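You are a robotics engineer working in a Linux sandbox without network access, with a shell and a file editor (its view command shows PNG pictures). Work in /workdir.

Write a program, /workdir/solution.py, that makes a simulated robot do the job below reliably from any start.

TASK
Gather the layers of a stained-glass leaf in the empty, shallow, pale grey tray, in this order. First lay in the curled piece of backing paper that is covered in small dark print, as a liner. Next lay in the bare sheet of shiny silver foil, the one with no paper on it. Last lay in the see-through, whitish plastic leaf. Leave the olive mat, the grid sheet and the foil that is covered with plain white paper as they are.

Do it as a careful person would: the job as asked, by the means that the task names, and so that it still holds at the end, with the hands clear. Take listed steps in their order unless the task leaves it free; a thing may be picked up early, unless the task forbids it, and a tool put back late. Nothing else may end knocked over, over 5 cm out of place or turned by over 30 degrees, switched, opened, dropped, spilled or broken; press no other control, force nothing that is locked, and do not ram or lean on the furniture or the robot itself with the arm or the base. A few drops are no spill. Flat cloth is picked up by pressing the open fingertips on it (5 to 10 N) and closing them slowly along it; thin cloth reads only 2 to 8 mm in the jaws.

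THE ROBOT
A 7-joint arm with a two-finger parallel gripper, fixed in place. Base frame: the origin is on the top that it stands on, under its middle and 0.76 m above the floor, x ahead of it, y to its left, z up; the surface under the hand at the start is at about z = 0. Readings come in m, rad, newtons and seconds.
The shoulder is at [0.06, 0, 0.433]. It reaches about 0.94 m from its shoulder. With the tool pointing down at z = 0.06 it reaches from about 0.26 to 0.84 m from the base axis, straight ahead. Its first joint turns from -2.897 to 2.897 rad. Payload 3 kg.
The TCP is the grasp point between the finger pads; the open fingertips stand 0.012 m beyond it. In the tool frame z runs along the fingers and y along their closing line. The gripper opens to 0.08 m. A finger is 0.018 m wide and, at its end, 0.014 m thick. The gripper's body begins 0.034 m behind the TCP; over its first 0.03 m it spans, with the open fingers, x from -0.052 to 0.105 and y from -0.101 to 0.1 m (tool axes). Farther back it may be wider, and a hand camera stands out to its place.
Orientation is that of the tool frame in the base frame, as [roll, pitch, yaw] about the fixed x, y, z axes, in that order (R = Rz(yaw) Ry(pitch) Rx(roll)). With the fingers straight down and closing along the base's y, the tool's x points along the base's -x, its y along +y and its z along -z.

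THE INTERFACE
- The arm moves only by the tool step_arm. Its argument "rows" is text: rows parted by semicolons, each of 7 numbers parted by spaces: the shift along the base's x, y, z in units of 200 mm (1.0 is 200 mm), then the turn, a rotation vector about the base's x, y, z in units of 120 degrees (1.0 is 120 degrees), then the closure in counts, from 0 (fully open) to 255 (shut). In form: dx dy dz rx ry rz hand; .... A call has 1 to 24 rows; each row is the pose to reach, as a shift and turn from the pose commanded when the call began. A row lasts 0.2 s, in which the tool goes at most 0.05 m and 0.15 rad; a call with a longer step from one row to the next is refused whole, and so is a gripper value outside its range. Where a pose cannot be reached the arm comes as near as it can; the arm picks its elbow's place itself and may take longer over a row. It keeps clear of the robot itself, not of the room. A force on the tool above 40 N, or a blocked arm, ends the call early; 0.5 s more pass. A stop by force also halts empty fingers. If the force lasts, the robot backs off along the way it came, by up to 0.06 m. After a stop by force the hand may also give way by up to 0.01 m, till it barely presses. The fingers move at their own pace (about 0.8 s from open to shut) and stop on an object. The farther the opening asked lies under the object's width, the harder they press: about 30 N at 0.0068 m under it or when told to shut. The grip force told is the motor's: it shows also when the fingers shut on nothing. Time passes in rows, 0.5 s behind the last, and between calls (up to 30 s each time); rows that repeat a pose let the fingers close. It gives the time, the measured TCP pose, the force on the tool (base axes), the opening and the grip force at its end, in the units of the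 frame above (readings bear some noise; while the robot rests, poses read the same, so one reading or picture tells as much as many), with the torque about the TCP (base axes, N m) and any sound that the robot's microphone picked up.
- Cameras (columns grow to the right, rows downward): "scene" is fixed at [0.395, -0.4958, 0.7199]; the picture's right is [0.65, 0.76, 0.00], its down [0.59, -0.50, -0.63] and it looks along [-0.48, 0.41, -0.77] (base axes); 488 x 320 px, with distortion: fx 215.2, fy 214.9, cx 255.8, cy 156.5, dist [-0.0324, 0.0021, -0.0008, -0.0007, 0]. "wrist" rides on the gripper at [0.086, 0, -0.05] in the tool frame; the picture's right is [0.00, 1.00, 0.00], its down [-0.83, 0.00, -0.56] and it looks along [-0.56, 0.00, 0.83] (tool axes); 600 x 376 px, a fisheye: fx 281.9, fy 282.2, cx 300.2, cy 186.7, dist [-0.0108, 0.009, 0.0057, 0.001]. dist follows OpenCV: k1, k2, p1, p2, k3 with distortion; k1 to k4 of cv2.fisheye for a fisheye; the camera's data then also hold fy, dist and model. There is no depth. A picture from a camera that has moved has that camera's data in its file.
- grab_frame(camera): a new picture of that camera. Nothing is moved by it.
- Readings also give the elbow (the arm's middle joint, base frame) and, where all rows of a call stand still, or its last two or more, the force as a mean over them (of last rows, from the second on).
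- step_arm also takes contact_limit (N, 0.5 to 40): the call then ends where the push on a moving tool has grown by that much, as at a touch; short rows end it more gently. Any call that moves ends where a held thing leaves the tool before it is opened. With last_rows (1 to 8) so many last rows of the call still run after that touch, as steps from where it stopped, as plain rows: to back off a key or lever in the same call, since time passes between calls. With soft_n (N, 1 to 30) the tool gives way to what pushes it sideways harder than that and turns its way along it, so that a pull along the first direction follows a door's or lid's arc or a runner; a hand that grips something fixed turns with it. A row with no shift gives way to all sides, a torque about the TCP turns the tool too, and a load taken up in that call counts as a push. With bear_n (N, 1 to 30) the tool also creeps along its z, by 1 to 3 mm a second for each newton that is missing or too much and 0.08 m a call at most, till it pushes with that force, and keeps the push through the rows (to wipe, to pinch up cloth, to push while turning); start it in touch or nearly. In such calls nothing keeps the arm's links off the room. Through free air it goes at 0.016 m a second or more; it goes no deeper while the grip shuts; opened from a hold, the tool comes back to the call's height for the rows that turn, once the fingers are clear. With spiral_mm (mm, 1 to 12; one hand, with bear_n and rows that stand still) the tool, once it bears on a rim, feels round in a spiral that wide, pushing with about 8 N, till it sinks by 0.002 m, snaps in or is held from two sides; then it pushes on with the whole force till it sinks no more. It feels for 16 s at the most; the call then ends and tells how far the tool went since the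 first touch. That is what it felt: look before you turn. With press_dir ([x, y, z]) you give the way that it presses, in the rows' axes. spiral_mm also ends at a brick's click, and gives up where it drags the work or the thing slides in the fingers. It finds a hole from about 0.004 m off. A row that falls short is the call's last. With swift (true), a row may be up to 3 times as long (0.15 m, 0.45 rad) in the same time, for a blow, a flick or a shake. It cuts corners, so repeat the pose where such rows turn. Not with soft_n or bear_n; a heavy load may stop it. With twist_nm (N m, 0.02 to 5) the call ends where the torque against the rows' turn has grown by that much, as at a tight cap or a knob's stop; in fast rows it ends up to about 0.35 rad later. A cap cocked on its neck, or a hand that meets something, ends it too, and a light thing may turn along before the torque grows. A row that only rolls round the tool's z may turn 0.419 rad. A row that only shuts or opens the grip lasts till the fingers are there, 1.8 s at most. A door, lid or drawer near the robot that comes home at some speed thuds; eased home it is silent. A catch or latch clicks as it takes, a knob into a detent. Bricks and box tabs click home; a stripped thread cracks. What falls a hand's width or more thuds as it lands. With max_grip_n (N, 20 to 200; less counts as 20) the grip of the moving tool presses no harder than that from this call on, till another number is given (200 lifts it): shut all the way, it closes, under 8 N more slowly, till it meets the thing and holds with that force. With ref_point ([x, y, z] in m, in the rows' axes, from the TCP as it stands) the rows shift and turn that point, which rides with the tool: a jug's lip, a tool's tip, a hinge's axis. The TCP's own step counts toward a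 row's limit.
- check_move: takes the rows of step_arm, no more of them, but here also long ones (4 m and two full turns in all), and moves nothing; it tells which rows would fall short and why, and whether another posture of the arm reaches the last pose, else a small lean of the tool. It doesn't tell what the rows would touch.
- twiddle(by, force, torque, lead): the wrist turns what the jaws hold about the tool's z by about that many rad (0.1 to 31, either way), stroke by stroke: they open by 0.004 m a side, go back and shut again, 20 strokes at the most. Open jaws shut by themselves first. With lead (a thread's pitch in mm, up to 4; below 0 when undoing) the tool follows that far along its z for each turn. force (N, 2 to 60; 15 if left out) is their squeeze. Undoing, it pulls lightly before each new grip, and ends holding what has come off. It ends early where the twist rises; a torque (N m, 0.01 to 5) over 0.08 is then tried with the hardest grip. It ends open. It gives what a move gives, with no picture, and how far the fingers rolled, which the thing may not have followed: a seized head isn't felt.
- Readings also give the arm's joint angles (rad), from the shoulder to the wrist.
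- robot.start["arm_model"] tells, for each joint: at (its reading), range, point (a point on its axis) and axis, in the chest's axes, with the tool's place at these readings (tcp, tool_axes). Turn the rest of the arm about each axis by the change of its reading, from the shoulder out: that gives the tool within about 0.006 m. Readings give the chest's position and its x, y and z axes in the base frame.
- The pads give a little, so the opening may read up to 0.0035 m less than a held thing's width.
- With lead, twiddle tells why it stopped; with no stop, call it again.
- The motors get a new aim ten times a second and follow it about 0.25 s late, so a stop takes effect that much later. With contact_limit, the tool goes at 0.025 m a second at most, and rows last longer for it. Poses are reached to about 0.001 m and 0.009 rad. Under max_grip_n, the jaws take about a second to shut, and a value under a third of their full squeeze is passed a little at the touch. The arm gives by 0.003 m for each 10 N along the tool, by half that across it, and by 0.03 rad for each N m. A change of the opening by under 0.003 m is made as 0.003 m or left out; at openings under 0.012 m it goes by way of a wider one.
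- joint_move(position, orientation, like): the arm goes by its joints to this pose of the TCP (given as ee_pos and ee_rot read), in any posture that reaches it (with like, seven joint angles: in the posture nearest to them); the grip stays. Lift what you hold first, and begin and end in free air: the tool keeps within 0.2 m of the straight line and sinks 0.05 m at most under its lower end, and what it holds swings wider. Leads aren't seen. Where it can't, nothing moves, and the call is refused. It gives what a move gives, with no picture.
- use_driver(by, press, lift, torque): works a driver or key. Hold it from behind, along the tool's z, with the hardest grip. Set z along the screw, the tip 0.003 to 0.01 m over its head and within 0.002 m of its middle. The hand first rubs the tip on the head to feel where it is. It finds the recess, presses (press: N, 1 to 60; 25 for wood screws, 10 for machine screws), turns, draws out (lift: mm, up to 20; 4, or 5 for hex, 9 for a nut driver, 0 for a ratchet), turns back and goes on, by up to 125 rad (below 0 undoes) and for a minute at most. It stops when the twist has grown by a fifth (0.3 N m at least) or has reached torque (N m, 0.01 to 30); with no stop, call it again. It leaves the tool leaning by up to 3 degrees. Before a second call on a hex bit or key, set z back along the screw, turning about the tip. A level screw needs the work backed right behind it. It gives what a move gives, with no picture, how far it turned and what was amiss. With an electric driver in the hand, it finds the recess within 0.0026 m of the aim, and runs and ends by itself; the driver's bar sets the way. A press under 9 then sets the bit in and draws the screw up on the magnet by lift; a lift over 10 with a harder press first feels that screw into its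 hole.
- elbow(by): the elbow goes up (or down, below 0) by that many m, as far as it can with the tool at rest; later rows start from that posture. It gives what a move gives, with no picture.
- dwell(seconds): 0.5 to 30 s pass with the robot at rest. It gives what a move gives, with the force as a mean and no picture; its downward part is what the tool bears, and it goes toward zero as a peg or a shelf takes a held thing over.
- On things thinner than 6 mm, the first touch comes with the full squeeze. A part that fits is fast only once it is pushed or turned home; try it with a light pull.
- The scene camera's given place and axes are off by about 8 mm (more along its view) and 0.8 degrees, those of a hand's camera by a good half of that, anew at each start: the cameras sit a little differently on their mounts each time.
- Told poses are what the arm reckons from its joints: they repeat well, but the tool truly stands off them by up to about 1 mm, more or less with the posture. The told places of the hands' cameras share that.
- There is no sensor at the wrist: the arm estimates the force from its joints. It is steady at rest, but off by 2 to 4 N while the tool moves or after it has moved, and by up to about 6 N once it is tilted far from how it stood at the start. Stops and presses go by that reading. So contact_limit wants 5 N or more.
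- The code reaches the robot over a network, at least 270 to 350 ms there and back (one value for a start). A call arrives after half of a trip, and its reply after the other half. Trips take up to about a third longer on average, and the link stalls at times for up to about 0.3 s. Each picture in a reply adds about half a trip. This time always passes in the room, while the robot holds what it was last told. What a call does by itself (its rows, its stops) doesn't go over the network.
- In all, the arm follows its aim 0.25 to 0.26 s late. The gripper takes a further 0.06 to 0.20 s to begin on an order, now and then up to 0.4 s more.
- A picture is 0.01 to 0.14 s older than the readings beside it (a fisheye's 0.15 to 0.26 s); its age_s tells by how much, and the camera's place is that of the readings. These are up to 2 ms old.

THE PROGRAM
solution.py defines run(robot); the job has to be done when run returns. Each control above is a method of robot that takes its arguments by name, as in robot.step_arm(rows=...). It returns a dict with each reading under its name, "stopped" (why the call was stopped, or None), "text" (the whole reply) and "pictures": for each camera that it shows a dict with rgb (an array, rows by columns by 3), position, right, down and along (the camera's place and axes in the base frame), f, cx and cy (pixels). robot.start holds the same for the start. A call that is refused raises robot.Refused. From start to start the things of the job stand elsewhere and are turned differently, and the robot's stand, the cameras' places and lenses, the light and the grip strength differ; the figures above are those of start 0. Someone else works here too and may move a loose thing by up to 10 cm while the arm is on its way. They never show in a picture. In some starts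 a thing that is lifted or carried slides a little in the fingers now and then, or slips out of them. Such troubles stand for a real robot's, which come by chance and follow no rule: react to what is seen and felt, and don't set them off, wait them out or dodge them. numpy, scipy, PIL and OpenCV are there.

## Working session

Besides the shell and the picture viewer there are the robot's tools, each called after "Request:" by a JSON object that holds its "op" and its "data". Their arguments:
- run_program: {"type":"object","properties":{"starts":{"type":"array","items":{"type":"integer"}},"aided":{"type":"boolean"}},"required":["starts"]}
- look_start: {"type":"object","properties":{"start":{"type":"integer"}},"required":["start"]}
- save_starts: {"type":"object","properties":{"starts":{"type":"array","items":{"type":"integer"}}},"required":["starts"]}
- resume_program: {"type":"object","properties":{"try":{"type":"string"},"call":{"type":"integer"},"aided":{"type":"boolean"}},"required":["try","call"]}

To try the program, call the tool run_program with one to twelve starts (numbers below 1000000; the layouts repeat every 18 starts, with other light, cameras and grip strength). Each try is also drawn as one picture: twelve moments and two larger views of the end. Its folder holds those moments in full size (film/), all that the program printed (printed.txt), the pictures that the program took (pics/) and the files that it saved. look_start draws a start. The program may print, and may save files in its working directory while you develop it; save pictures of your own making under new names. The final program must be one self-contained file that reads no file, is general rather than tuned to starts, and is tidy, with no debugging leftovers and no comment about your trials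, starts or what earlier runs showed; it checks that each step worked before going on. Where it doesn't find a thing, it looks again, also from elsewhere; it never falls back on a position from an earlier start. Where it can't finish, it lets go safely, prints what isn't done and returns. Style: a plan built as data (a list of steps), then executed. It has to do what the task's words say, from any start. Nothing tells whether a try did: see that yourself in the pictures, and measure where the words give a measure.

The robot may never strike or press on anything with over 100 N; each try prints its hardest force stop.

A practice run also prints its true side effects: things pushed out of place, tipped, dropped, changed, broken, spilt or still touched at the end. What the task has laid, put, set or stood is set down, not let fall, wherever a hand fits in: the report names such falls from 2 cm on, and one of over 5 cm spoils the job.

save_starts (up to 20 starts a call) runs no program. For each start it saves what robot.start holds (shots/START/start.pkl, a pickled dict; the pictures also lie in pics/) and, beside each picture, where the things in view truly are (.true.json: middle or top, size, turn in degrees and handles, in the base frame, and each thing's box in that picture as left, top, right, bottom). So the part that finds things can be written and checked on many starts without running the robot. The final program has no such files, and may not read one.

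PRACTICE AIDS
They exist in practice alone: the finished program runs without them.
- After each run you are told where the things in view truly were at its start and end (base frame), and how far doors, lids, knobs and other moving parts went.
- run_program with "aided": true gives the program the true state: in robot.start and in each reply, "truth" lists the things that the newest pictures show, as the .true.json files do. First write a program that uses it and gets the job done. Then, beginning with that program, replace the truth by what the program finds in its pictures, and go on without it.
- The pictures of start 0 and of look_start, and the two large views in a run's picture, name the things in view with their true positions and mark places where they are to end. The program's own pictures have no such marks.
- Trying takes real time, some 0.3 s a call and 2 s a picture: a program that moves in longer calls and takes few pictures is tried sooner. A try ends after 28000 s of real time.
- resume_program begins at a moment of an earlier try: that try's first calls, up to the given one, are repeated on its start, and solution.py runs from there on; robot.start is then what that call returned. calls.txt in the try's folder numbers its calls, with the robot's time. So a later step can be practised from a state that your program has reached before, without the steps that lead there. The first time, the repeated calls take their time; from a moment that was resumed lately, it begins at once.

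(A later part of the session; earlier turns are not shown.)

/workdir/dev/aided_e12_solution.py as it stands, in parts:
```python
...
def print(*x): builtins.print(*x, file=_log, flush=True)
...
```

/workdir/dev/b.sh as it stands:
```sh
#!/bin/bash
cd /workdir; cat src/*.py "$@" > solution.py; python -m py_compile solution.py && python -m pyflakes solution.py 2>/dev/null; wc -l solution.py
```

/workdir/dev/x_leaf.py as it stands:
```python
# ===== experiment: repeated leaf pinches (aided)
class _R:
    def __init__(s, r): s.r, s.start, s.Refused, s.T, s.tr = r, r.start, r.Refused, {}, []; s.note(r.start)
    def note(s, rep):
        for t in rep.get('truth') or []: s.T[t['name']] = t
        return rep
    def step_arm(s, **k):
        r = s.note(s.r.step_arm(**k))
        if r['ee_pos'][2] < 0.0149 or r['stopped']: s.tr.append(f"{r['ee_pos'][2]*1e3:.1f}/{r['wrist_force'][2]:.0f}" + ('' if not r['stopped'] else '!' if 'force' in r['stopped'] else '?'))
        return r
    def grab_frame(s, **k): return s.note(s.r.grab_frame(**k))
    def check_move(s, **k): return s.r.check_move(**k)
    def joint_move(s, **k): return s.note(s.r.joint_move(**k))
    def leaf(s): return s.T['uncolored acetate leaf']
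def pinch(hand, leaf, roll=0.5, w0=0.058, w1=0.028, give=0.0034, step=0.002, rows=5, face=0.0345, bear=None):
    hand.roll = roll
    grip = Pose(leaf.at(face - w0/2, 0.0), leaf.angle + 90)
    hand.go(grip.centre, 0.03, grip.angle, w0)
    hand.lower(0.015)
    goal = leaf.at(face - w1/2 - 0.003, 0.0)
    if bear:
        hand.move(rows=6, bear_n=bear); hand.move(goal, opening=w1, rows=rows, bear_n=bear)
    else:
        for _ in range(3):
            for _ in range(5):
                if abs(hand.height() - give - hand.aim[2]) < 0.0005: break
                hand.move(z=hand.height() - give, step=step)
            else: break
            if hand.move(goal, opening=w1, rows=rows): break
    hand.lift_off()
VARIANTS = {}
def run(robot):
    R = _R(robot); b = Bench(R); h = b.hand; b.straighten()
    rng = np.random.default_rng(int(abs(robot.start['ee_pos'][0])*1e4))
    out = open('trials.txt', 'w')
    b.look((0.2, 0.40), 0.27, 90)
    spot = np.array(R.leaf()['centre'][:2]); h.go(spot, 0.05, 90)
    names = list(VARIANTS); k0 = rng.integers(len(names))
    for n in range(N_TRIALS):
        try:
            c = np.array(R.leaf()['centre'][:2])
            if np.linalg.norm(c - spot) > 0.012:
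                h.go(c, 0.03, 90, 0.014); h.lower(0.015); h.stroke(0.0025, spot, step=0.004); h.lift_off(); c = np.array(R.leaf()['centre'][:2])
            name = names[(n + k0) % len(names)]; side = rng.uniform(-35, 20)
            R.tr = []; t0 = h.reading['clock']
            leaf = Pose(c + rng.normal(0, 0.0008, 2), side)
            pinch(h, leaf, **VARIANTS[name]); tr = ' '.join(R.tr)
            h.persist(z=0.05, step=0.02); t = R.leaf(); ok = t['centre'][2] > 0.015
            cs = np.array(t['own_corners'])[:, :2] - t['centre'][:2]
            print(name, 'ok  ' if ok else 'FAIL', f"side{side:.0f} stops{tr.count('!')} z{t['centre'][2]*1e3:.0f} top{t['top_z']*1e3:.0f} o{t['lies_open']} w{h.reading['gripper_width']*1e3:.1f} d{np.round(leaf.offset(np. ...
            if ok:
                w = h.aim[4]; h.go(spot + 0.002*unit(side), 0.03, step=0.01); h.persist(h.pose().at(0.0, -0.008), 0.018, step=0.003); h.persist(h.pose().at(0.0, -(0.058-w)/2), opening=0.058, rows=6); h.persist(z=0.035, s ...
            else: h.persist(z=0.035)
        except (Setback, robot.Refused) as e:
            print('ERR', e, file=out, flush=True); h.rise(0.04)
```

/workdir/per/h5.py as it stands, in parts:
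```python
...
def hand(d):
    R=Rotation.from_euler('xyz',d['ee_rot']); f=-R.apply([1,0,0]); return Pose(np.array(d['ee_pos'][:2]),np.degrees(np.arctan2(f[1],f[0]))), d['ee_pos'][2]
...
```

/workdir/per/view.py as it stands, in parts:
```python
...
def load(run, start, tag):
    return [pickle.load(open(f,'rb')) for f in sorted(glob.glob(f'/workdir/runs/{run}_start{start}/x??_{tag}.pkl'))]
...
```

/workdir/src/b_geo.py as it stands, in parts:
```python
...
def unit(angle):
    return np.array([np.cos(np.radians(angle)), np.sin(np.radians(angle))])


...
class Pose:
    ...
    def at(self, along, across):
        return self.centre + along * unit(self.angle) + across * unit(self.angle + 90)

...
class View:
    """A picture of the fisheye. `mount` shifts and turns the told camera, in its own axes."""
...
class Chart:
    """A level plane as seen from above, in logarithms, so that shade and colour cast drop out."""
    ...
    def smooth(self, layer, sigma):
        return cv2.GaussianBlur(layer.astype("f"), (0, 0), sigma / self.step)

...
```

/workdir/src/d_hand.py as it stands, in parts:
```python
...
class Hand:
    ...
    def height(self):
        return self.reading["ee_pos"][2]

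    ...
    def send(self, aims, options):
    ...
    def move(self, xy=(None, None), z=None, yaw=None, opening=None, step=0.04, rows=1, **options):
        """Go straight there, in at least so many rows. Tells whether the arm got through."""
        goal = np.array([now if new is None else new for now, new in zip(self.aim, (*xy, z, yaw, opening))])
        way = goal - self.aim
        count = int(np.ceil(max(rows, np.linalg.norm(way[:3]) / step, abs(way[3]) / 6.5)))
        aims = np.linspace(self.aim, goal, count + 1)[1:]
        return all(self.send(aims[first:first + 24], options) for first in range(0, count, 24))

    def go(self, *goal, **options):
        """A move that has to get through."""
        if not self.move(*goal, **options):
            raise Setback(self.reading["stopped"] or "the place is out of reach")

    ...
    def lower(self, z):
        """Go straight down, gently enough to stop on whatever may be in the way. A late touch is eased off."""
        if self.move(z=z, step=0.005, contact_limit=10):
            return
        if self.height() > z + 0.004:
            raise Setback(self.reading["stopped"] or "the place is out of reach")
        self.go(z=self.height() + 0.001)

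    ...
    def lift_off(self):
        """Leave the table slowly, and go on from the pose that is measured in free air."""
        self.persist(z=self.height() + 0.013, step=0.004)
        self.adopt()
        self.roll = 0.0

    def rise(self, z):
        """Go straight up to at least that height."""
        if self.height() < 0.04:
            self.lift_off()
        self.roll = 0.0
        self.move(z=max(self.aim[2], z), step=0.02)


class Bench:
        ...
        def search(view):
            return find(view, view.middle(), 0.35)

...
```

```bash
cd /workdir; python - <<'E'
import glob,re,numpy as np
for f in sorted(glob.glob('runs/*/log.txt')):
    t=open(f).read()
    for m in re.finditer(r'== pick up the leaf\n(.*?)(?=\n== |\Z)',t,re.S):
        b=m.group(1)
        if 'SETBACK' not in b: continue
        pre=re.findall(r'find_leaf \[(\d+), (\d+)\]',t[:m.start()])[-1]; post=re.findall(r'find_leaf \[(\d+), (-?\d+)\] a0 (r\S+)',b)
        print(f.split('/')[1],pre,post[:1])
        for l in b.split('\n'):
            g=re.match(r'  #\d+ t\d+ (p\S+) (y\S+ r\S+) (F\S+) (w\S+) (g\S+)(.*)',l)
            if g and float(g.group(1)[:-1].split(',')[2])<30 and '237' not in f and '215' not in f: print('    ',*g.groups()[:5], re.search(r'STOP stopped in (row \d+: the \w+)',l).group(1) if 'STOP' in l else '')
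E
```

```text
019_start111 ('135', '400') [('139', '388', 'r1.33')]
     p[139.9,401.1,15.4] y105 r+0.2 F[-0.3,-0.4,1.0] w58.1 g0.1 
     p[139.8,401.0,13.7] y105 r+0.6 F[-1.4,-1.5,0.9] w58.1 g0.0 
     p[140.4,402.2,13.3] y105 r+0.7 F[-1.4,0.1,2.2] w58.1 g0.0 row 1: the force
     p[140.4,402.4,13.0] y105 r+0.7 F[0.9,-4.3,16.8] w58.1 g0.4 
     p[150.8,404.9,13.2] y105 r+0.9 F[-4.9,-1.8,22.3] w28.3 g4.5 
     p[151.1,404.2,14.6] y105 r+0.7 F[1.0,-1.0,2.0] w27.3 g2.2 row 2: the held
     p[151.1,404.3,24.2] y105 r+0.6 F[-1.2,-2.1,0.7] w26.9 g0.8 
019_start114 ('135', '402') [('133', '405', 'r1.33')]
     p[140.9,402.1,15.7] y90 r+0.4 F[-0.3,1.5,-0.3] w58.0 g0.0 
     p[140.8,402.1,13.2] y90 r+0.5 F[0.0,1.7,0.2] w58.0 g0.1 
     p[140.8,402.3,12.8] y90 r+0.7 F[-2.6,-4.9,21.3] w58.0 g0.7 
     p[141.9,402.6,13.1] y90 r+0.8 F[0.1,3.0,0.0] w52.0 g0.2 row 2: the force
     p[152.4,402.4,13.2] y90 r+0.7 F[-0.7,2.3,1.9] w27.8 g1.3 
     p[152.6,402.3,23.4] y90 r+0.3 F[0.0,1.5,-1.9] w27.1 g0.1 
019_start114 ('136', '406') [('133', '412', 'r1.33')]
     p[139.1,402.0,13.9] y45 r+0.4 F[0.2,1.8,-1.2] w57.8 g0.1 
     p[139.4,402.4,13.5] y45 r+0.3 F[0.9,1.9,-1.8] w57.6 g0.0 row 3: the force
     p[138.5,402.6,14.1] y45 r+0.4 F[-0.7,3.2,-0.6] w57.8 g0.1 row 2: the force
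     p[138.9,402.5,13.3] y45 r+0.2 F[-1.4,-1.9,15.2] w57.6 g0.0 
     p[139.1,402.6,13.8] y45 r+0.3 F[0.3,2.0,0.1] w57.6 g0.1 row 1: the force
     p[138.4,402.8,13.4] y45 r+0.2 F[-1.7,0.9,8.7] w57.6 g0.0 
     p[147.2,394.9,13.3] y45 r+0.4 F[-1.4,2.1,9.0] w26.2 g0.4 
     p[147.8,393.6,23.8] y45 r+0.6 F[-1.0,1.6,-1.8] w29.1 g0.0 
019_start114 ('132', '411') [('133', '417', 'r1.33')]
     p[136.3,408.5,14.7] y60 r+0.4 F[0.8,0.6,-0.1] w58.3 g0.1 
     p[136.5,408.8,13.5] y60 r+0.2 F[-0.3,-0.7,5.1] w58.2 g0.1 
     p[136.7,409.0,13.4] y60 r+0.2 F[0.1,-0.5,8.7] w58.2 g0.0 
     p[141.6,406.3,13.5] y60 r+0.4 F[2.4,3.4,-1.0] w31.9 g0.1 row 4: the force
     p[146.4,404.0,13.1] y60 r+0.3 F[-1.9,3.5,7.0] w27.1 g0.0 
     p[147.2,402.5,23.7] y60 r+0.2 F[0.4,2.5,-1.4] w27.3 g0.0 
022_start118 ('127', '392') [('132', '388', 'r1.03')]
     p[132.9,392.6,15.1] y90 r+0.4 F[1.4,-0.4,-1.3] w58.0 g0.1 
     p[132.9,392.3,13.2] y90 r+0.5 F[1.5,-3.3,16.7] w58.1 g0.3 
     p[133.2,392.7,13.1] y90 r+0.7 F[2.2,0.7,0.6] w58.0 g0.5 
     p[145.3,392.6,13.7] y90 r+0.7 F[0.0,0.0,2.4] w25.8 g1.8 
     p[145.7,392.7,27.2] y90 r+0.5 F[1.6,-0.5,-1.3] w28.1 g0.6 
022_start120 ('133', '393') [('132', '445', 'r0.08')]
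     p[138.1,394.2,14.8] y105 r+0.3 F[0.5,-0.1,-1.4] w57.7 g0.1 
     p[138.4,394.2,13.0] y105 r+0.6 F[0.8,-1.1,0.0] w57.7 g0.1 
     p[138.3,394.7,13.1] y105 r+0.8 F[-0.2,-1.2,-1.2] w57.7 g0.0 row 1: the force
     p[138.5,394.7,12.9] y105 r+0.8 F[0.2,-2.4,7.1] w57.7 g0.0 
     p[149.4,399.3,13.2] y105 r+0.4 F[-1.0,-3.6,14.4] w29.2 g3.8 
     p[149.9,397.8,23.5] y105 r+0.0 F[1.4,-1.4,-0.3] w28.1 g0.8 
024_start122 ('136', '351') [('138', '355', 'r1.33')]
     p[141.7,352.4,15.2] y105 r+0.3 F[-0.6,0.5,0.1] w57.9 g0.1 
     p[141.3,352.4,13.0] y105 r+0.5 F[-1.4,0.6,2.3] w57.9 g0.1 
     p[141.0,352.9,12.9] y105 r+1.0 F[-1.5,-0.3,1.9] w57.6 g0.1 row 2: the force
     p[141.3,352.9,13.1] y105 r+0.6 F[-1.2,-0.2,9.7] w58.2 g0.7 
     p[151.4,355.9,13.6] y105 r+0.4 F[-1.7,-0.2,7.5] w26.6 g4.0 
     p[152.6,355.4,26.7] y105 r+0.3 F[-0.1,1.6,-2.5] w24.6 g0.3 
033_start212 ('134', '351') [('135', '351', 'r1.33')]
     p[139.8,352.3,14.8] y105 r+0.4 F[0.0,2.3,0.0] w58.1 g0.2 
     p[139.5,352.5,13.5] y105 r+0.7 F[-1.5,-1.5,0.3] w58.1 g0.0 
     p[139.7,353.0,13.0] y105 r+0.7 F[-0.5,-0.7,1.3] w58.1 g0.0 row 1: the force
     p[139.3,353.4,13.2] y105 r+0.8 F[0.2,0.2,-0.5] w58.1 g0.0 row 2: the force
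     p[139.7,353.6,13.4] y105 r+0.7 F[0.0,0.1,0.7] w58.1 g0.1 
     p[151.7,356.1,13.1] y105 r+0.6 F[-0.2,0.5,0.9] w28.1 g0.3 
     p[151.8,356.4,29.8] y105 r+0.6 F[-1.5,1.9,0.0] w27.7 g0.1 
033_start215 ('135', '351') [('135', '351', 'r1.33')]
033_start237 ('136', '378') [('157', '367', 'r1.30')]
```

```bash
cd /workdir; python - <<'E'
import pickle,sys,cv2,numpy as np,glob
exec(open('src/a_head.py').read()+open('src/b_geo.py').read())
ims=[]
for f in ['runs/033_start215/x20_find_leaf.pkl','runs/033_start237/x23_draw_leaf.pkl','runs/033_start212/x20_find_leaf.pkl']:
    try: d=pickle.load(open(f,'rb'))
    except Exception as e: print(e); continue
    t=[t for t in d['truth'] if 'acetate' in t['name']][0]; v=View(d['pic'],d['mount'])
    c=Chart(v,t['centre'][:2],0.05,step=0.0002); L=c.smooth(c.light+2*c.blue,0.0004); lo,hi=np.percentile(L,[1,99.5]); im=cv2.cvtColor((np.clip((L-lo)/(hi-lo),0,1)*255).astype('u1'),cv2.COLOR_GRAY2BGR)
    for k in t['own_corners']: cv2.circle(im,tuple(((np.array(k[:2])-c.centre)/c.step+c.half).astype(int).tolist()),4,(0,0,255),-1)
    cv2.circle(im,(c.half,c.half),165,(0,255,0),1); ims.append(im[::-1]); print({k:v for k,v in t.items() if k not in('own_corners','box')})
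cv2.imwrite('/tmp/m.png',np.hstack(ims))
E
```

```text
{'name': 'uncolored acetate leaf', 'centre': [0.135, 0.352, 0.0], 'corners': [[0.141, 0.387, 0.0], [0.101, 0.351, 0.0], [0.13, 0.317, 0.0], [0.164, 0.336, 0.0]], 'top_z': 0.0, 'lies_open': 1.0}
{'name': 'uncolored acetate leaf', 'centre': [0.137, 0.38, 0.0], 'corners': [[0.143, 0.415, 0.0], [0.103, 0.379, 0.0], [0.133, 0.346, 0.0], [0.166, 0.364, 0.0]], 'top_z': 0.0, 'lies_open': 1.0}
{'name': 'uncolored acetate leaf', 'centre': [0.135, 0.352, 0.0], 'corners': [[0.141, 0.387, 0.0], [0.101, 0.351, 0.0], [0.13, 0.317, 0.0], [0.164, 0.336, 0.0]], 'top_z': 0.0, 'lies_open': 1.0}
```

View /tmp/m.png

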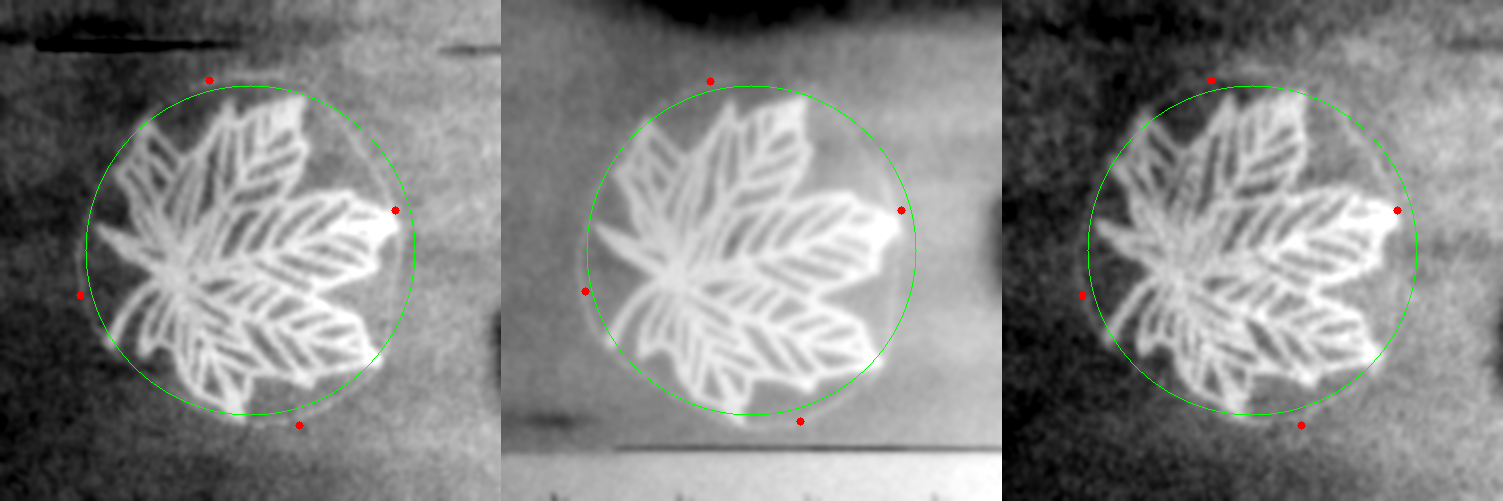

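```bash
cd /workdir; python - <<'E'
p='dev/x_leaf.py'; s=open(p).read()
s=s.replace("bear=None):\n    hand.roll = roll\n","bear=None, pitch=0, direct=False):\n    hand.roll = roll; hand.pitch = pitch; dz = 0.009*abs(np.sin(np.radians(pitch)))\n")
s=s.replace("hand.lower(0.015)\n    goal","hand.lower(0.015 + dz)\n    goal")
s=s.replace("    if bear:\n","""    if direct:
        a = hand.aim.copy(); z = 0.0128 + dz - give; g = np.array([*goal, z, a[3], w1])
        aims = np.linspace(a, g, rows + 3)[1:]; aims[:, 2] = z; aims[0, 2] = z + 0.002; aims[0, [0, 1, 4]] = a[[0, 1, 4]]
        if not hand.send(aims, {}): hand.move(goal, hand.height() - give, opening=w1, rows=3)
    elif bear:
""")
s=s.replace("    hand.lift_off()\nVARIANTS = {}","    hand.lift_off(); hand.pitch = 0\nHand.pitch = 0\nHand.turn_for = lambda s, yaw: Rotation.from_euler('ZXY', [yaw, s.roll, 180 + s.pitch], degrees=True)\nVARIANTS = {}")
s=s.replace("r['ee_pos'][2] < 0.0149 or","s.on or").replace("class _R:\n","class _R:\n    on = False\n")
s=s.replace("    goal = leaf.at(face","    hand.robot.on = True\n    goal = leaf.at(face").replace("    hand.lift_off(); hand.pitch = 0","    hand.robot.on = False; hand.lift_off(); hand.pitch = 0")
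s=s.replace("h.go(spot, 0.05, 90)","h.go(spot, 0.05, 90); spot = spot + [-0.008, -0.018]")
s=s.replace("side = rng.uniform(-35, 20)","side = rng.uniform(-8, 8)")
s=s.replace("h.go(spot + 0.002*unit(side), 0.03","h.go(spot - 0.008*unit(side), 0.03")
s=s.replace("print('ERR', e, file=out, flush=True); h.rise(0.04)","print('ERR', e, file=out, flush=True); h.pitch = 0; R.on = False; h.rise(0.04)")
open(p,'w').write(s)
E
cat > dev/xv1.py <<'E'
N_TRIALS = 27
K = dict(w0=0.054, w1=0.024)
VARIANTS = dict(
  pos=dict(**K),
  bear=dict(bear=9, **K),
  bear9=dict(bear=9, roll=0.9, **K),
  roll9=dict(roll=0.9, **K),
  p4=dict(pitch=4, **K),
  pm4=dict(pitch=-4, **K),
  p10=dict(pitch=10, **K),
  direct=dict(direct=True, **K),
  direct9=dict(direct=True, roll=0.9, give=0.004, **K),
)
E
dev/b.sh dev/x_leaf.py dev/xv1.py
cat > dev/xsum.py <<'E'
import sys,glob,collections
S=collections.defaultdict(list)
for f in sorted(glob.glob(f'/workdir/runs/{sys.argv[1]}_*/trials.txt')):
    st=f.split('/')[-2][9:]; row=[]
    for l in open(f):
        w=l.split()
        if w[0]=='ERR': row.append('E'); continue
        S[w[0]].append((st,w[1]=='ok',int(w[3][5:]))); row.append('.' if w[1]=='ok' else 'F')
    print(st,''.join(row))
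for k,v in S.items():
    print(f"{k:9s} ok {sum(x[1] for x in v)}/{len(v)} stops {sum(x[2] for x in v)} |",' '.join(st+':'+''.join(('.' if x[2]==0 else str(min(9,x[2]))) if x[1] else 'F' if x[2]==0 else 'X' for x in v if x[0]==st) for st in dict.fromkeys(x[0] for x in v)))
E
```

```text
1041 solution.py
```

Request:
{"op": "run_program", "data": {"starts": [215,237,212,114], "aided": true}}

```text
start 215: the program ran to its end; ended at 174 s after 125 calls; force stops 7, the hardest at 40 N; side effects: none; picture: runs/045_start215/film.png
truly, at the start (base frame, m): printed backing paper middle [0.298, 0.115, 0.004], its own corners [[0.289, 0.068, 0.01], [0.357, 0.069, 0.001], [0.356, 0.163, 0.0], [0.287, 0.162, 0.01]], 77% lying open; marker tray middle [0.243, 0.524, 0.011], turned -89.0 degrees; flat foil piece middle [0.58, 0.05, 0.0], its own corners [[0.514, -0.005, 0.0], [0.653, 0.005, 0.0], [0.646, 0.105, 0.0], [0.507, 0.095, 0.0]], 100% lying open; uncolored acetate leaf middle [0.135, 0.352, 0.0], its own corners [[0.101, 0.343, 0.0], [0.145, 0.317, 0.0], [0.164, 0.36, 0.0], [0.127, 0.386, 0.0]], 100% lying open; glue stick middle [-0.12, 0.56, 0.049], turned 0.0 degrees; glue bottle middle [-0.05, 0.55, 0.088], turned 0.0 degrees; tape dispenser middle [-0.27, 0.545, 0.036], turned 0.0 degrees; embossing folder cover middle [-0.3, 0.372, 0.049], turned to -0.0 degrees (shut 0.0, open 99.0); press bed middle [-0.3, 0.375, 0.04], slid to 0.0 (shut 0.0, open 0.23); pen pot middle [0.05, 0.535, 0.049], turned 0.0 degrees; pencil middle [-0.07, 0.35, 0.004], turned 80.0 degrees; eraser middle [-0.12, 0.235, 0.006], turned 15.0 degrees; embossing press middle [-0.415, 0.375, 0.059], turned 0.0 degrees; press crank middle [-0.415, 0.249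, 0.103], turned to 0.0 degrees (shut 0.0, open 360.0)
truly, at the end (base frame, m): printed backing paper middle [0.298, 0.115, 0.004], its own corners [[0.289, 0.068, 0.01], [0.357, 0.069, 0.001], [0.356, 0.163, 0.0], [0.287, 0.162, 0.01]], 77% lying open; marker tray middle [0.243, 0.524, 0.011], turned -89.0 degrees; flat foil piece middle [0.58, 0.05, 0.0], its own corners [[0.514, -0.005, 0.0], [0.653, 0.005, 0.0], [0.646, 0.105, 0.0], [0.507, 0.095, 0.0]], 100% lying open; uncolored acetate leaf middle [0.119, 0.324, 0.003], its own corners [[0.088, 0.31, 0.002], [0.134, 0.292, 0.006], [0.146, 0.337, 0.0], [0.106, 0.356, 0.001]], 100% lying open; bone folder middle [0.263, 0.34, 0.003], turned 8.0 degrees; pencil middle [-0.07, 0.35, 0.004], turned 80.0 degrees; grid paper sheet middle [0.198, 0.15, 0.0], its own corners [[-0.018, 0.01, 0.0], [0.414, 0.01, 0.0], [0.414, 0.29, 0.0], [-0.018, 0.29, 0.0]], 100% lying open; white backing paper middle [0.191, 0.145, 0.003], its own corners [[0.13, 0.084, 0.001], [0.221, 0.13, 0.018], [0.257, 0.205, 0.007], [0.11, 0.172, 0.001]], 95% lying open; crinkled foil piece middle [0.186, 0.134, 0.002], its own corners [[0.131, 0.073, 0.0], [0.243, 0.1, 0.004], [0.239, 0.194, 0.004], [0.115, 0.166, 0.001]], 100% lying open; pen pot middle [0.05, 0.535, 0.049], turned 0.0 degrees; silicone mat middle [0.233, 0.117, 0.001], its own corners [[0.184, 0.024, 0.001], [0.326, 0.068, 0.001], [0.283, 0.21, 0.001], [0.14, 0.166, 0.001]], 100% lying open; glue bottle middle [-0.05, 0.55, 0.088], turned 0.0 degrees; marker middle [0.384, 0.224, 0.008], turned 5.0 degrees; brush tip cap middle [0.377, 0.179, 0.008], turned -23.0 degrees; marker middle [0.413, 0.258, 0.008], turned 176.0 degrees; brush tip cap middle [0.41, 0.213, 0.008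], turned 176.0 degrees
truly, parts that move: embossing folder cover turns from 0 (shut) to 99 (open) degrees: -0 at the start, -0 to -0 on the way, -0 at the end; press bed slides from 0 (shut) to 230 (open) mm: 0 at the start, 0 to 0 on the way, 0 at the end; press crank turns from 0 (shut) to 360 (open) degrees: 0 at the start, 0 to 0 on the way, 0 at the end; alcohol spray bottle trigger turns from 0 (shut) to 20 (open) degrees: -0 at the start, -0 to -0 on the way, -0 at the end

start 237: the program ran to its end; ended at 441 s after 283 calls; force stops 9, the hardest at 40 N; side effects: none; picture: runs/045_start237/film.png
truly, at the start (base frame, m): printed backing paper middle [0.298, 0.165, 0.004], its own corners [[0.289, 0.118, 0.01], [0.357, 0.119, 0.001], [0.356, 0.213, 0.0], [0.287, 0.212, 0.01]], 77% lying open; marker tray middle [0.207, 0.527, 0.011], turned -175.0 degrees; flat foil piece middle [0.58, 0.1, 0.0], its own corners [[0.514, 0.045, 0.0], [0.653, 0.055, 0.0], [0.646, 0.155, 0.0], [0.507, 0.145, 0.0]], 100% lying open; uncolored acetate leaf middle [0.135, 0.402, 0.0], its own corners [[0.101, 0.393, 0.0], [0.145, 0.367, 0.0], [0.164, 0.41, 0.0], [0.127, 0.436, 0.0]], 100% lying open; embossing folder cover middle [-0.3, 0.422, 0.049], turned to -0.0 degrees (shut 0.0, open 99.0); press bed middle [-0.3, 0.425, 0.04], slid to 0.0 (shut 0.0, open 0.23); eraser middle [-0.12, 0.285, 0.006], turned 15.0 degrees; pencil middle [-0.07, 0.4, 0.004], turned 80.0 degrees; press crank middle [-0.415, 0.299, 0.103], turned to 0.0 degrees (shut 0.0, open 360.0); press roller middle [-0.415, 0.425, 0.071], turned to 0.0 degrees (shut 0.0, open 360.0); glue bottle middle [-0.05, 0.6, 0.088], turned 0.0 degrees; glue stick middle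 [-0.12, 0.61, 0.049], turned 0.0 degrees; embossing press middle [-0.415, 0.425, 0.059], turned 0.0 degrees; cream card middle [-0.105, 0.14, 0.0], its own corners [[-0.05, 0.068, 0.0], [-0.055, 0.216, 0.0], [-0.16, 0.212, 0.0], [-0.155, 0.064, 0.0]], 100% lying open; tape dispenser middle [-0.27, 0.595, 0.036], turned 0.0 degrees; brown kraft card middle [-0.235, 0.135, 0.0], its own corners [[-0.186, 0.058, 0.0], [-0.179, 0.206, 0.0], [-0.284, 0.212, 0.0], [-0.291, 0.064, 0.0]], 100% lying open
truly, at the end (base frame, m): printed backing paper middle [0.298, 0.165, 0.004], its own corners [[0.289, 0.118, 0.01], [0.357, 0.119, 0.001], [0.356, 0.213, 0.0], [0.287, 0.212, 0.01]], 77% lying open; marker tray middle [0.207, 0.527, 0.011], turned -175.0 degrees; flat foil piece middle [0.58, 0.1, 0.0], its own corners [[0.514, 0.045, 0.0], [0.653, 0.055, 0.0], [0.646, 0.155, 0.0], [0.507, 0.145, 0.0]], 100% lying open; uncolored acetate leaf middle [0.126, 0.381, 0.007], its own corners [[0.099, 0.363, 0.001], [0.143, 0.351, 0.008], [0.147, 0.396, 0.002], [0.11, 0.411, 0.006]], 100% lying open; bone folder middle [0.263, 0.39, 0.003], turned 8.0 degrees; grid paper sheet middle [0.198, 0.2, 0.0], its own corners [[-0.018, 0.06, 0.0], [0.414, 0.06, 0.0], [0.414, 0.34, 0.0], [-0.018, 0.34, 0.0]], 100% lying open; white backing paper middle [0.191, 0.195, 0.003], its own corners [[0.13, 0.134, 0.001], [0.221, 0.18, 0.018], [0.257, 0.255, 0.007], [0.11, 0.222, 0.001]], 95% lying open; crinkled foil piece middle [0.186, 0.184, 0.002], its own corners [[0.131, 0.123, 0.0], [0.243, 0.15, 0.004], [0.239, 0.244, 0.004], [0.115, 0.216, 0.001]], 100% lying open; pencil middle [-0.07, 0.4, 0.004], turned 80.0 degrees; pen pot middle [0.05, 0.585, 0.049], turned 0.0 degrees; silicone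 mat middle [0.233, 0.167, 0.001], its own corners [[0.184, 0.074, 0.001], [0.326, 0.118, 0.001], [0.283, 0.26, 0.001], [0.14, 0.216, 0.001]], 100% lying open; fine tip cap middle [0.397, 0.35, 0.008], turned 28.0 degrees; marker middle [0.384, 0.274, 0.008], turned 5.0 degrees; fine tip cap middle [0.419, 0.385, 0.007], turned 176.0 degrees; marker middle [0.413, 0.308, 0.008], turned 176.0 degrees; glue bottle middle [-0.05, 0.6, 0.088], turned 0.0 degrees
truly, parts that move: embossing folder cover turns from 0 (shut) to 99 (open) degrees: -0 at the start, -0 to -0 on the way, -0 at the end; press bed slides from 0 (shut) to 230 (open) mm: 0 at the start, 0 to 0 on the way, 0 at the end; press crank turns from 0 (shut) to 360 (open) degrees: 0 at the start, 0 to 0 on the way, 0 at the end; press roller turns from 0 (shut) to 360 (open) degrees: 0 at the start, 0 to 0 on the way, 0 at the end; alcohol spray bottle trigger turns from 0 (shut) to 20 (open) degrees: -0 at the start, -0 to -0 on the way, -0 at the end

start 212: the program ran to its end; ended at 523 s after 311 calls; force stops 36, the hardest at 40 N; side effects: none; picture: runs/045_start212/film.png
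truly, at the start (base frame, m): printed backing paper middle [0.298, 0.115, 0.004], its own corners [[0.289, 0.068, 0.01], [0.357, 0.069, 0.001], [0.356, 0.163, 0.0], [0.287, 0.162, 0.01]], 77% lying open; marker tray middle [0.237, 0.502, 0.011], turned -101.0 degrees; flat foil piece middle [0.58, 0.05, 0.0], its own corners [[0.514, -0.005, 0.0], [0.653, 0.005, 0.0], [0.646, 0.105, 0.0], [0.507, 0.095, 0.0]], 100% lying open; uncolored acetate leaf middle [0.135, 0.352, 0.0], its own corners [[0.101, 0.343, 0.0], [0.145, 0.317, 0.0], [0.164, 0.36, 0.0], [0.127, 0.386, 0.0]], 100% lying open; pen pot middle [0.05, 0.535, 0.049], turned 0.0 degrees; bone folder middle [0.263, 0.34, 0.003], turned 8.0 degrees; glue bottle middle [-0.05, 0.55, 0.088], turned 0.0 degrees; lid middle [0.39, 0.54, 0.066], turned 0.0 degrees; pencil middle [-0.07, 0.35, 0.004], turned 80.0 degrees; bead jar middle [0.39, 0.54, 0.034], turned 0.0 degrees; fine tip cap middle [0.397, 0.3, 0.008], turned 28.0 degrees; grid paper sheet middle [0.198, 0.15, 0.0], its own corners [[-0.018, 0.01, 0.0], [0.414, 0.01, 0.0], [0.414, 0.29, 0.0], [-0.018, 0.29, 0.0]], 100% lying open; white backing paper middle [0.191, 0.145, 0.003], its own corners [[0.13, 0.084, 0.001], [0.221, 0.13, 0.018], [0.257, 0.205, 0.007], [0.11, 0.172, 0.001]], 95% lying open; alcohol spray bottle trigger middle [0.469, 0.54, 0.18], turned to -0.0 degrees (shut 0.0, open 20.0); fine tip cap middle [0.419, 0.335, 0.007], turned 176.0 degrees; crinkled foil piece middle [0.186, 0.134, 0.002], its own corners [[0.131, 0.073, 0.0], [0.243, 0.1, 0.004], [0.239, 0.194, 0.004], [0.115, 0.166, 0.001]], 100% lying open
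truly, at the end (base frame, m): printed backing paper middle [0.298, 0.115, 0.004], its own corners [[0.289, 0.068, 0.01], [0.357, 0.069, 0.001], [0.356, 0.163, 0.0], [0.287, 0.162, 0.01]], 77% lying open; marker tray middle [0.237, 0.502, 0.011], turned -101.0 degrees; flat foil piece middle [0.58, 0.05, 0.0], its own corners [[0.514, -0.005, 0.0], [0.653, 0.005, 0.0], [0.646, 0.105, 0.0], [0.507, 0.095, 0.0]], 100% lying open; uncolored acetate leaf middle [0.119, 0.331, 0.006], its own corners [[0.089, 0.319, 0.0], [0.131, 0.299, 0.011], [0.142, 0.342, 0.001], [0.108, 0.364, 0.004]], 100% lying open; bone folder middle [0.263, 0.34, 0.003], turned 8.0 degrees; grid paper sheet middle [0.198, 0.15, 0.0], its own corners [[-0.018, 0.01, 0.0], [0.414, 0.01, 0.0], [0.414, 0.29, 0.0], [-0.018, 0.29, 0.0]], 100% lying open; white backing paper middle [0.191, 0.145, 0.003], its own corners [[0.13, 0.084, 0.001], [0.221, 0.13, 0.018], [0.257, 0.205, 0.007], [0.11, 0.172, 0.001]], 95% lying open; crinkled foil piece middle [0.186, 0.134, 0.002], its own corners [[0.131, 0.073, 0.0], [0.243, 0.1, 0.004], [0.239, 0.194, 0.004], [0.115, 0.166, 0.001]], 100% lying open; pencil middle [-0.07, 0.35, 0.004], turned 80.0 degrees; pen pot middle [0.05, 0.535, 0.049], turned 0.0 degrees; silicone mat middle [0.233, 0.117, 0.001], its own corners [[0.184, 0.024, 0.001], [0.326, 0.068, 0.001], [0.283, 0.21, 0.001], [0.14, 0.166, 0.001]], 100% lying open; fine tip cap middle [0.397, 0.3, 0.008], turned 28.0 degrees; marker middle [0.384, 0.224, 0.008], turned 5.0 degrees; fine tip cap middle [0.419, 0.335, 0.007], turned 176.0 degrees; marker middle [0.413, 0.258, 0.008], turned 176.0 degrees; brush tip cap middle [0.377, 0.179, 0.008], turned -23.0 degrees
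truly, parts that move: alcohol spray bottle trigger turns from 0 (shut) to 20 (open) degrees: -0 at the start, -0 to -0 on the way, -0 at the end

start 114: the program ran to its end; ended at 464 s after 284 calls; force stops 8, the hardest at 40 N; side effects: none; picture: runs/045_start114/film.png
truly, at the start (base frame, m): printed backing paper middle [0.298, 0.165, 0.004], its own corners [[0.289, 0.118, 0.01], [0.357, 0.119, 0.001], [0.356, 0.213, 0.0], [0.287, 0.212, 0.01]], 77% lying open; marker tray middle [0.232, 0.519, 0.011], turned 9.0 degrees; flat foil piece middle [0.58, 0.1, 0.0], its own corners [[0.514, 0.045, 0.0], [0.653, 0.055, 0.0], [0.646, 0.155, 0.0], [0.507, 0.145, 0.0]], 100% lying open; uncolored acetate leaf middle [0.135, 0.402, 0.0], its own corners [[0.101, 0.393, 0.0], [0.145, 0.367, 0.0], [0.164, 0.41, 0.0], [0.127, 0.436, 0.0]], 100% lying open; pen pot middle [0.05, 0.585, 0.049], turned 0.0 degrees; glue bottle middle [-0.05, 0.6, 0.088], turned 0.0 degrees; pencil middle [-0.07, 0.4, 0.004], turned 80.0 degrees; glue stick middle [-0.12, 0.61, 0.049], turned 0.0 degrees; bone folder middle [0.263, 0.39, 0.003], turned 8.0 degrees; eraser middle [-0.12, 0.285, 0.006], turned 15.0 degrees; white backing paper middle [0.191, 0.195, 0.003], its own corners [[0.13, 0.134, 0.001], [0.221, 0.18, 0.018], [0.257, 0.255, 0.007], [0.11, 0.222, 0.001]], 95% lying open; grid paper sheet middle [0.198, 0.2, 0.0], its own corners [[-0.018, 0.06, 0.0], [0.414, 0.06, 0.0], [0.414, 0.34, 0.0], [-0.018, 0.34, 0.0]], 100% lying open; crinkled foil piece middle [0.186, 0.184, 0.002], its own corners [[0.131, 0.123, 0.0], [0.243, 0.15, 0.004], [0.239, 0.244, 0.004], [0.115, 0.216, 0.001]], 100% lying open; lid middle [0.39, 0.59, 0.066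], turned 0.0 degrees; thank-you card middle [0.28, 0.578, 0.65], its own corners [[0.209, 0.522, 0.65], [0.357, 0.529, 0.65], [0.351, 0.634, 0.65], [0.203, 0.627, 0.65]], 100% lying open; alcohol spray bottle trigger middle [0.469, 0.59, 0.18], turned to -0.0 degrees (shut 0.0, open 20.0)
truly, at the end (base frame, m): printed backing paper middle [0.298, 0.165, 0.004], its own corners [[0.289, 0.118, 0.01], [0.357, 0.119, 0.001], [0.356, 0.213, 0.0], [0.287, 0.212, 0.01]], 77% lying open; marker tray middle [0.238, 0.522, 0.011], turned 11.0 degrees; flat foil piece middle [0.58, 0.1, 0.0], its own corners [[0.514, 0.045, 0.0], [0.653, 0.055, 0.0], [0.646, 0.155, 0.0], [0.507, 0.145, 0.0]], 100% lying open; uncolored acetate leaf middle [0.124, 0.378, 0.006], its own corners [[0.094, 0.366, 0.001], [0.135, 0.345, 0.007], [0.149, 0.389, 0.002], [0.114, 0.411, 0.005]], 100% lying open; bone folder middle [0.263, 0.39, 0.003], turned 8.0 degrees; grid paper sheet middle [0.198, 0.2, 0.0], its own corners [[-0.018, 0.06, 0.0], [0.414, 0.06, 0.0], [0.414, 0.34, 0.0], [-0.018, 0.34, 0.0]], 100% lying open; white backing paper middle [0.191, 0.195, 0.003], its own corners [[0.13, 0.134, 0.001], [0.221, 0.18, 0.018], [0.257, 0.255, 0.007], [0.11, 0.222, 0.001]], 95% lying open; crinkled foil piece middle [0.186, 0.184, 0.002], its own corners [[0.131, 0.123, 0.0], [0.243, 0.15, 0.004], [0.239, 0.244, 0.004], [0.115, 0.216, 0.001]], 100% lying open; pencil middle [-0.07, 0.4, 0.004], turned 80.0 degrees; pen pot middle [0.05, 0.585, 0.049], turned 0.0 degrees; silicone mat middle [0.233, 0.167, 0.001], its own corners [[0.184, 0.074, 0.001], [0.326, 0.118, 0.001], [0.283, 0.26, 0.001], [0.14, 0.216, 0.001]], 100% lying open; fine tip cap middle [0.397, 0.35, 0.008], turned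 28.0 degrees; marker middle [0.384, 0.274, 0.008], turned 5.0 degrees; fine tip cap middle [0.419, 0.385, 0.007], turned 176.0 degrees; marker middle [0.413, 0.308, 0.008], turned 176.0 degrees; brush tip cap middle [0.377, 0.229, 0.008], turned -23.0 degrees
truly, parts that move: alcohol spray bottle trigger turns from 0 (shut) to 20 (open) degrees: -0 at the start, -0 to -0 on the way, -0 at the end
```

```bash
cd /workdir; n=$(ls runs | tail -1 | cut -c1-3); echo $n; python dev/xsum.py $n
```

```text
045
114 E........E........E..F.....
212 .......E..F.....E.......FE.
215 E..FEEEEEEEEEEEEEEEEEEEEEEE
237 .E........E........E.......
direct    ok 10/10 stops 6 | 114:... 212:21. 215:1 237:11.
direct9   ok 10/10 stops 5 | 114:... 212:111 215:2 237:...
pos       ok 7/10 stops 16 | 114:.1X 212:3X1 215:X 237:1..
bear      ok 9/9 stops 10 | 114:.11 212:212 237:111
bear9     ok 9/9 stops 1 | 114:... 212:1.. 237:...
roll9     ok 9/9 stops 4 | 114:... 212:.22 237:...
p4        ok 9/9 stops 8 | 114:... 212:4.4 237:...
pm4       ok 8/9 stops 9 | 114:..2 212:2.X 237:21.
```

```bash
cd /workdir; head -7 runs/045_start215/trials.txt | cut -c1-170; grep ERR runs/045_start212/trials.txt | head -2 | cut -c1-200; grep -h "bear9\|direct9" runs/045_*/trials.txt | cut -c1-120
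```

```text
ERR row 1 steps farther than a row can; nothing moved
direct ok   side-3 stops1 z38 top55 o0.73 w24.0 d[15,-2] 13.9/2! 13.2/32 14.0/2?
direct9 ok   side-0 stops2 z39 top58 o0.65 w21.6 d[13,-1] 13.0/2! 15.0/0!
pos FAIL side6 stops4 z3 top6 o1.0 w53.8 d[-8,-10] 13.2/0 13.3/-1! 13.5/-1! 13.2/2! 13.7/2!
ERR the place is out of reach
ERR the place is out of reach
ERR the place is out of reach
ERR row 1 steps farther than a row can; nothing moved
ERR row 1 steps farther than a row can; nothing moved
direct9 ok   side1 stops0 z41 top54 o0.68 w23.1 d[14,-3] 12.9/7
bear9 ok   side3 stops0 z43 top57 o0.66 w23.4 d[14,0] 13.1/10 12.9/8
direct9 ok   side2 stops0 z43 top56 o0.68 w23.2 d[15,-1] 12.9/9
bear9 ok   side-5 stops0 z44 top57 o0.67 w22.6 d[16,-3] 12.9/10 13.0/10
direct9 ok   side6 stops0 z43 top56 o0.65 w22.6 d[16,-1] 12.8/28
bear9 ok   side0 stops0 z44 top57 o0.67 w22.9 d[15,0] 12.9/9 13.0/7 14.1/1?
direct9 ok   side-2 stops1 z36 top51 o0.74 w22.6 d[14,-3] 13.4/2! 13.2/6
bear9 ok   side4 stops1 z41 top54 o0.7 w22.6 d[11,-2] 12.8/24 13.7/5!
direct9 ok   side-6 stops1 z43 top59 o0.64 w23.8 d[16,1] 13.3/4! 13.9/4
bear9 ok   side1 stops0 z40 top53 o0.72 w24.2 d[13,-4] 12.9/8 13.0/22
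direct9 ok   side-7 stops1 z49 top63 o0.55 w22.2 d[16,0] 13.1/5! 13.0/14
bear9 ok   side1 stops0 z42 top55 o0.76 w23.8 d[15,-1] 12.9/8 13.4/4
direct9 ok   side-0 stops2 z39 top58 o0.65 w21.6 d[13,-1] 13.0/2! 15.0/0!
direct9 ok   side6 stops0 z41 top54 o0.67 w22.7 d[15,-1] 13.7/-1? 13.6/6
bear9 ok   side3 stops0 z42 top55 o0.63 w22.7 d[16,-1] 13.1/9 13.1/13
direct9 ok   side5 stops0 z44 top58 o0.64 w23.1 d[17,-1] 13.8/4
bear9 ok   side-4 stops0 z44 top58 o0.68 w24.1 d[15,-2] 13.0/7 13.3/8
direct9 ok   side6 stops0 z43 top57 o0.65 w22.4 d[15,-2] 12.9/17
bear9 ok   side-4 stops0 z43 top59 o0.61 w22.7 d[14,-1] 13.0/11 13.0/23
```

```bash
cd /workdir; python - <<'E'
import glob,re,numpy as np
T=[];F=[]
for f in sorted(glob.glob('runs/*/log.txt')):
    for l in open(f):
        m=re.match(r'    find_leaf \[(-?\d+), (-?\d+)\] a0 r(\S+) \| aceta c\[(-?\d+),(-?\d+),(-?\d+)\]',l)
        if m:
            x,y,r,a,b,z=map(float,m.groups()); d=np.hypot(x-a,y-b)
            (T if d<25 and z<10 else F).append((r,f.split('/')[1],int(x),int(y),int(d),int(z)))
print(len(T),len(F)); print(sorted(F)[::-1][:12]); print([t for t in sorted(T) if t[0]<1][:40])
E
sed -n '/#142 pic/,$p' runs/033_start237/log.txt | grep -v "^  #[0-9]* t" | cut -c1-110 | head -48; ls runs/033_start237/*.pkl | wc -l
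```

```text
138 65
[(1.33, '033_start237', 135, 403, 68, 0), (1.33, '033_start237', 135, 403, 68, 0), (1.33, '033_start237', 135, 403, 68, 0), (1.33, '033_start237', 135, 403, 68, 0), (0.56, '028_start200', 382, 93, 395, 0), (0.45, '017_start4', 334, 90, 399, 0), (0.44, '033_start237', 190, 325, 27, 0), (0.44, '033_start237', 137, 403, 67, 0), (0.44, '033_start237', 137, 403, 67, 0), (0.44, '033_start237', 137, 403, 67, 0), (0.44, '033_start237', 137, 403, 67, 0), (0.41, '017_start2', 384, 90, 399, 0)]
[(0.12, '017_start2', 148, 399, 13, 0), (0.14, '033_start237', 187, 327, 24, 0), (0.17, '033_start237', 134, 403, 1, 0), (0.21, '018_start9', 134, 401, 1, 0), (0.27, '017_start0', 133, 396, 6, 0), (0.33, '018_start9', 135, 401, 1, 0), (0.36, '017_start3', 137, 403, 2, 0), (0.38, '033_start237', 178, 342, 8, 0), (0.4, '017_start8', 136, 400, 2, 0), (0.4, '028_start200', 140, 401, 5, 0), (0.43, '017_start8', 136, 401, 1, 0), (0.44, '017_start6', 136, 398, 4, 0), (0.44, '028_start213', 134, 400, 2, 0), (0.44, '033_start237', 137, 403, 2, 0), (0.45, '033_start237', 179, 344, 6, 0), (0.48, '028_start213', 134, 402, 1, 0), (0.51, '017_start3', 138, 397, 5, 0), (0.51, '033_start237', 181, 345, 5, 0), (0.52, '033_start237', 182, 347, 4, 0), (0.57, '033_start237', 177, 343, 7, 0), (0.58, '033_start237', 177, 343, 7, 0), (0.59, '033_start237', 184, 344, 7, 0), (0.61, '033_start237', 177, 343, 7, 0), (0.61, '033_start237', 178, 342, 8, 0), (0.64, '033_start237', 177, 342, 8, 0), (0.65, '033_start237', 177, 341, 9, 0), (0.66, '033_start237', 177, 343, 7, 0), (0.66, '033_start237', 178, 342, 8, 0), (0.69, '033_start237', 178, 342, 8, 0), (0.7, '033_start237', 178, 342, 8, 0), (0.72, '033_start237', 178, 341, 9, 0), (0.74, '033_start237', 178, 342, 8, 0), (0.75, '033_start237', 178, 343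, 7, 0), (0.75, '033_start237', 179, 343, 7, 0), (0.77, '033_start237', 179, 343, 7, 0), (0.78, '033_start237', 183, 343, 8, 0), (0.8, '017_start0', 136, 401, 1, 0), (0.85, '033_start202', 90, 398, 6, 0), (0.87, '033_start237', 178, 342, 8, 0), (0.89, '033_start237', 180, 341, 9, 0)]
  #142 pic x30_carry_leaf p[201, 554, 66] w27.3
    find_tray [209, 523] a6 r1.13 | tray[209, 525] -174.0
== lay the leaf in
  #145 pic x31_low_lay_leaf p[202, 551, 37] w27.3
    find_tray [209, 524] a6 r0.91 | tray[209, 525] -174.0
== see the leaf lie in the tray
  #153 pic x32_see_leaf p[209, 514, 170] w80.1
    find_tray [209, 523] a6 r2.16 | tray[209, 525] -174.0
    find_leaf_in_tray [267, 523] a0 r0.24 | aceta c[179,350,0] top1 o1.0 [[145,355,0],[175,315,1],[209,347,1],
!! SETBACK Setback('it does not show there')
== find the plastic leaf
  #159 pic x33_find_leaf p[157, 358, 170] w80.1
    find_leaf [178, 341] a0 r0.72 | aceta c[179,350,0] top1 o1.0 [[145,355,0],[175,315,1],[209,347,1],[185,385
    find_leaf [135, 403] a0 r1.33 | aceta c[179,350,0] top1 o1.0 [[145,355,0],[175,315,1],[209,347,1],[185,385
    find_leaf [134, 403] a0 r0.17 | aceta c[179,350,0] top1 o1.0 [[145,355,0],[175,315,1],[209,347,1],[185,385
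    find_leaf [137, 403] a0 r0.44 | aceta c[179,350,0] top1 o1.0 [[145,355,0],[175,315,1],[209,347,1],[185,385
    find_leaf [381, 93] a0 r0.19 | aceta c[179,350,0] top1 o1.0 [[145,355,0],[175,315,1],[209,347,1],[185,385,
  #163 pic x34_find_leaf p[127, 396, 170] w80.1
    find_leaf [178, 342] a0 r0.74 | aceta c[179,350,0] top1 o1.0 [[145,355,0],[175,315,1],[209,347,1],[185,385
  #167 pic x35_find_leaf p[199, 420, 270] w80.1
    find_leaf [179, 343] a0 r0.77 | aceta c[179,350,0] top1 o1.0 [[145,355,0],[175,315,1],[209,347,1],[185,385
  #170 pic x36_find_leaf p[360, 220, 270] w80.1
    find_leaf [191, 344] a0 r0.89 | aceta c[179,350,0] top1 o1.0 [[145,355,0],[175,315,1],[209,347,1],[185,385
  #173 pic x37_find_leaf p[419, 100, 269] w80.1
    find_leaf [183, 321] a0 r0.25 | aceta c[179,350,0] top1 o1.0 [[145,355,0],[175,315,1],[209,347,1],[185,385
  #176 pic x38_find_leaf p[450, 150, 270] w80.1
    find_leaf [356, 427] a0 r0.13 | aceta c[179,350,0] top1 o1.0 [[145,355,0],[175,315,1],[209,347,1],[185,385
  #179 pic x39_find_leaf p[550, 1, 270] w80.1
    find_leaf [387, 86] a0 r0.21 | aceta c[179,350,0] top1 o1.0 [[145,355,0],[175,315,1],[209,347,1],[185,385,
  #182 pic x40_find_leaf p[499, 320, 270] w80.1
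    find_leaf [182, 347] a0 r0.52 | aceta c[179,350,0] top1 o1.0 [[145,355,0],[175,315,1],[209,347,1],[185,385
  #185 pic x41_find_leaf p[280, 400, 270] w80.1
    find_leaf [178, 344] a0 r0.96 | aceta c[179,350,0] top1 o1.0 [[145,355,0],[175,315,1],[209,347,1],[185,385
  #188 pic x42_find_leaf p[50, 380, 270] w80.1
    find_leaf [179, 344] a0 r0.45 | aceta c[179,350,0] top1 o1.0 [[145,355,0],[175,315,1],[209,347,1],[185,385
!! SETBACK Setback('it is nowhere to be seen')
== find the plastic leaf
  #194 pic x43_find_leaf p[157, 357, 170] w80.1
    find_leaf [178, 342] a0 r0.87 | aceta c[179,350,0] top1 o1.0 [[145,355,0],[175,315,1],[209,347,1],[185,385
    find_leaf [135, 403] a0 r1.33 | aceta c[179,350,0] top1 o1.0 [[145,355,0],[175,315,1],[209,347,1],[185,385
    find_leaf [134, 403] a0 r0.17 | aceta c[179,350,0] top1 o1.0 [[145,355,0],[175,315,1],[209,347,1],[185,385
    find_leaf [137, 403] a0 r0.44 | aceta c[179,350,0] top1 o1.0 [[145,355,0],[175,315,1],[209,347,1],[185,385
    find_leaf [381, 93] a0 r0.19 | aceta c[179,350,0] top1 o1.0 [[145,355,0],[175,315,1],[209,347,1],[185,385,
  #198 pic x44_find_leaf p[127, 396, 170] w80.1
    find_leaf [178, 342] a0 r0.61 | aceta c[179,350,0] top1 o1.0 [[145,355,0],[175,315,1],[209,347,1],[185,385
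  #202 pic x45_find_leaf p[200, 420, 270] w80.1
    find_leaf [177, 343] a0 r0.66 | aceta c[179,350,0] top1 o1.0 [[145,355,0],[175,315,1],[209,347,1],[185,385
  #205 pic x46_find_leaf p[359, 220, 270] w80.1
72
```

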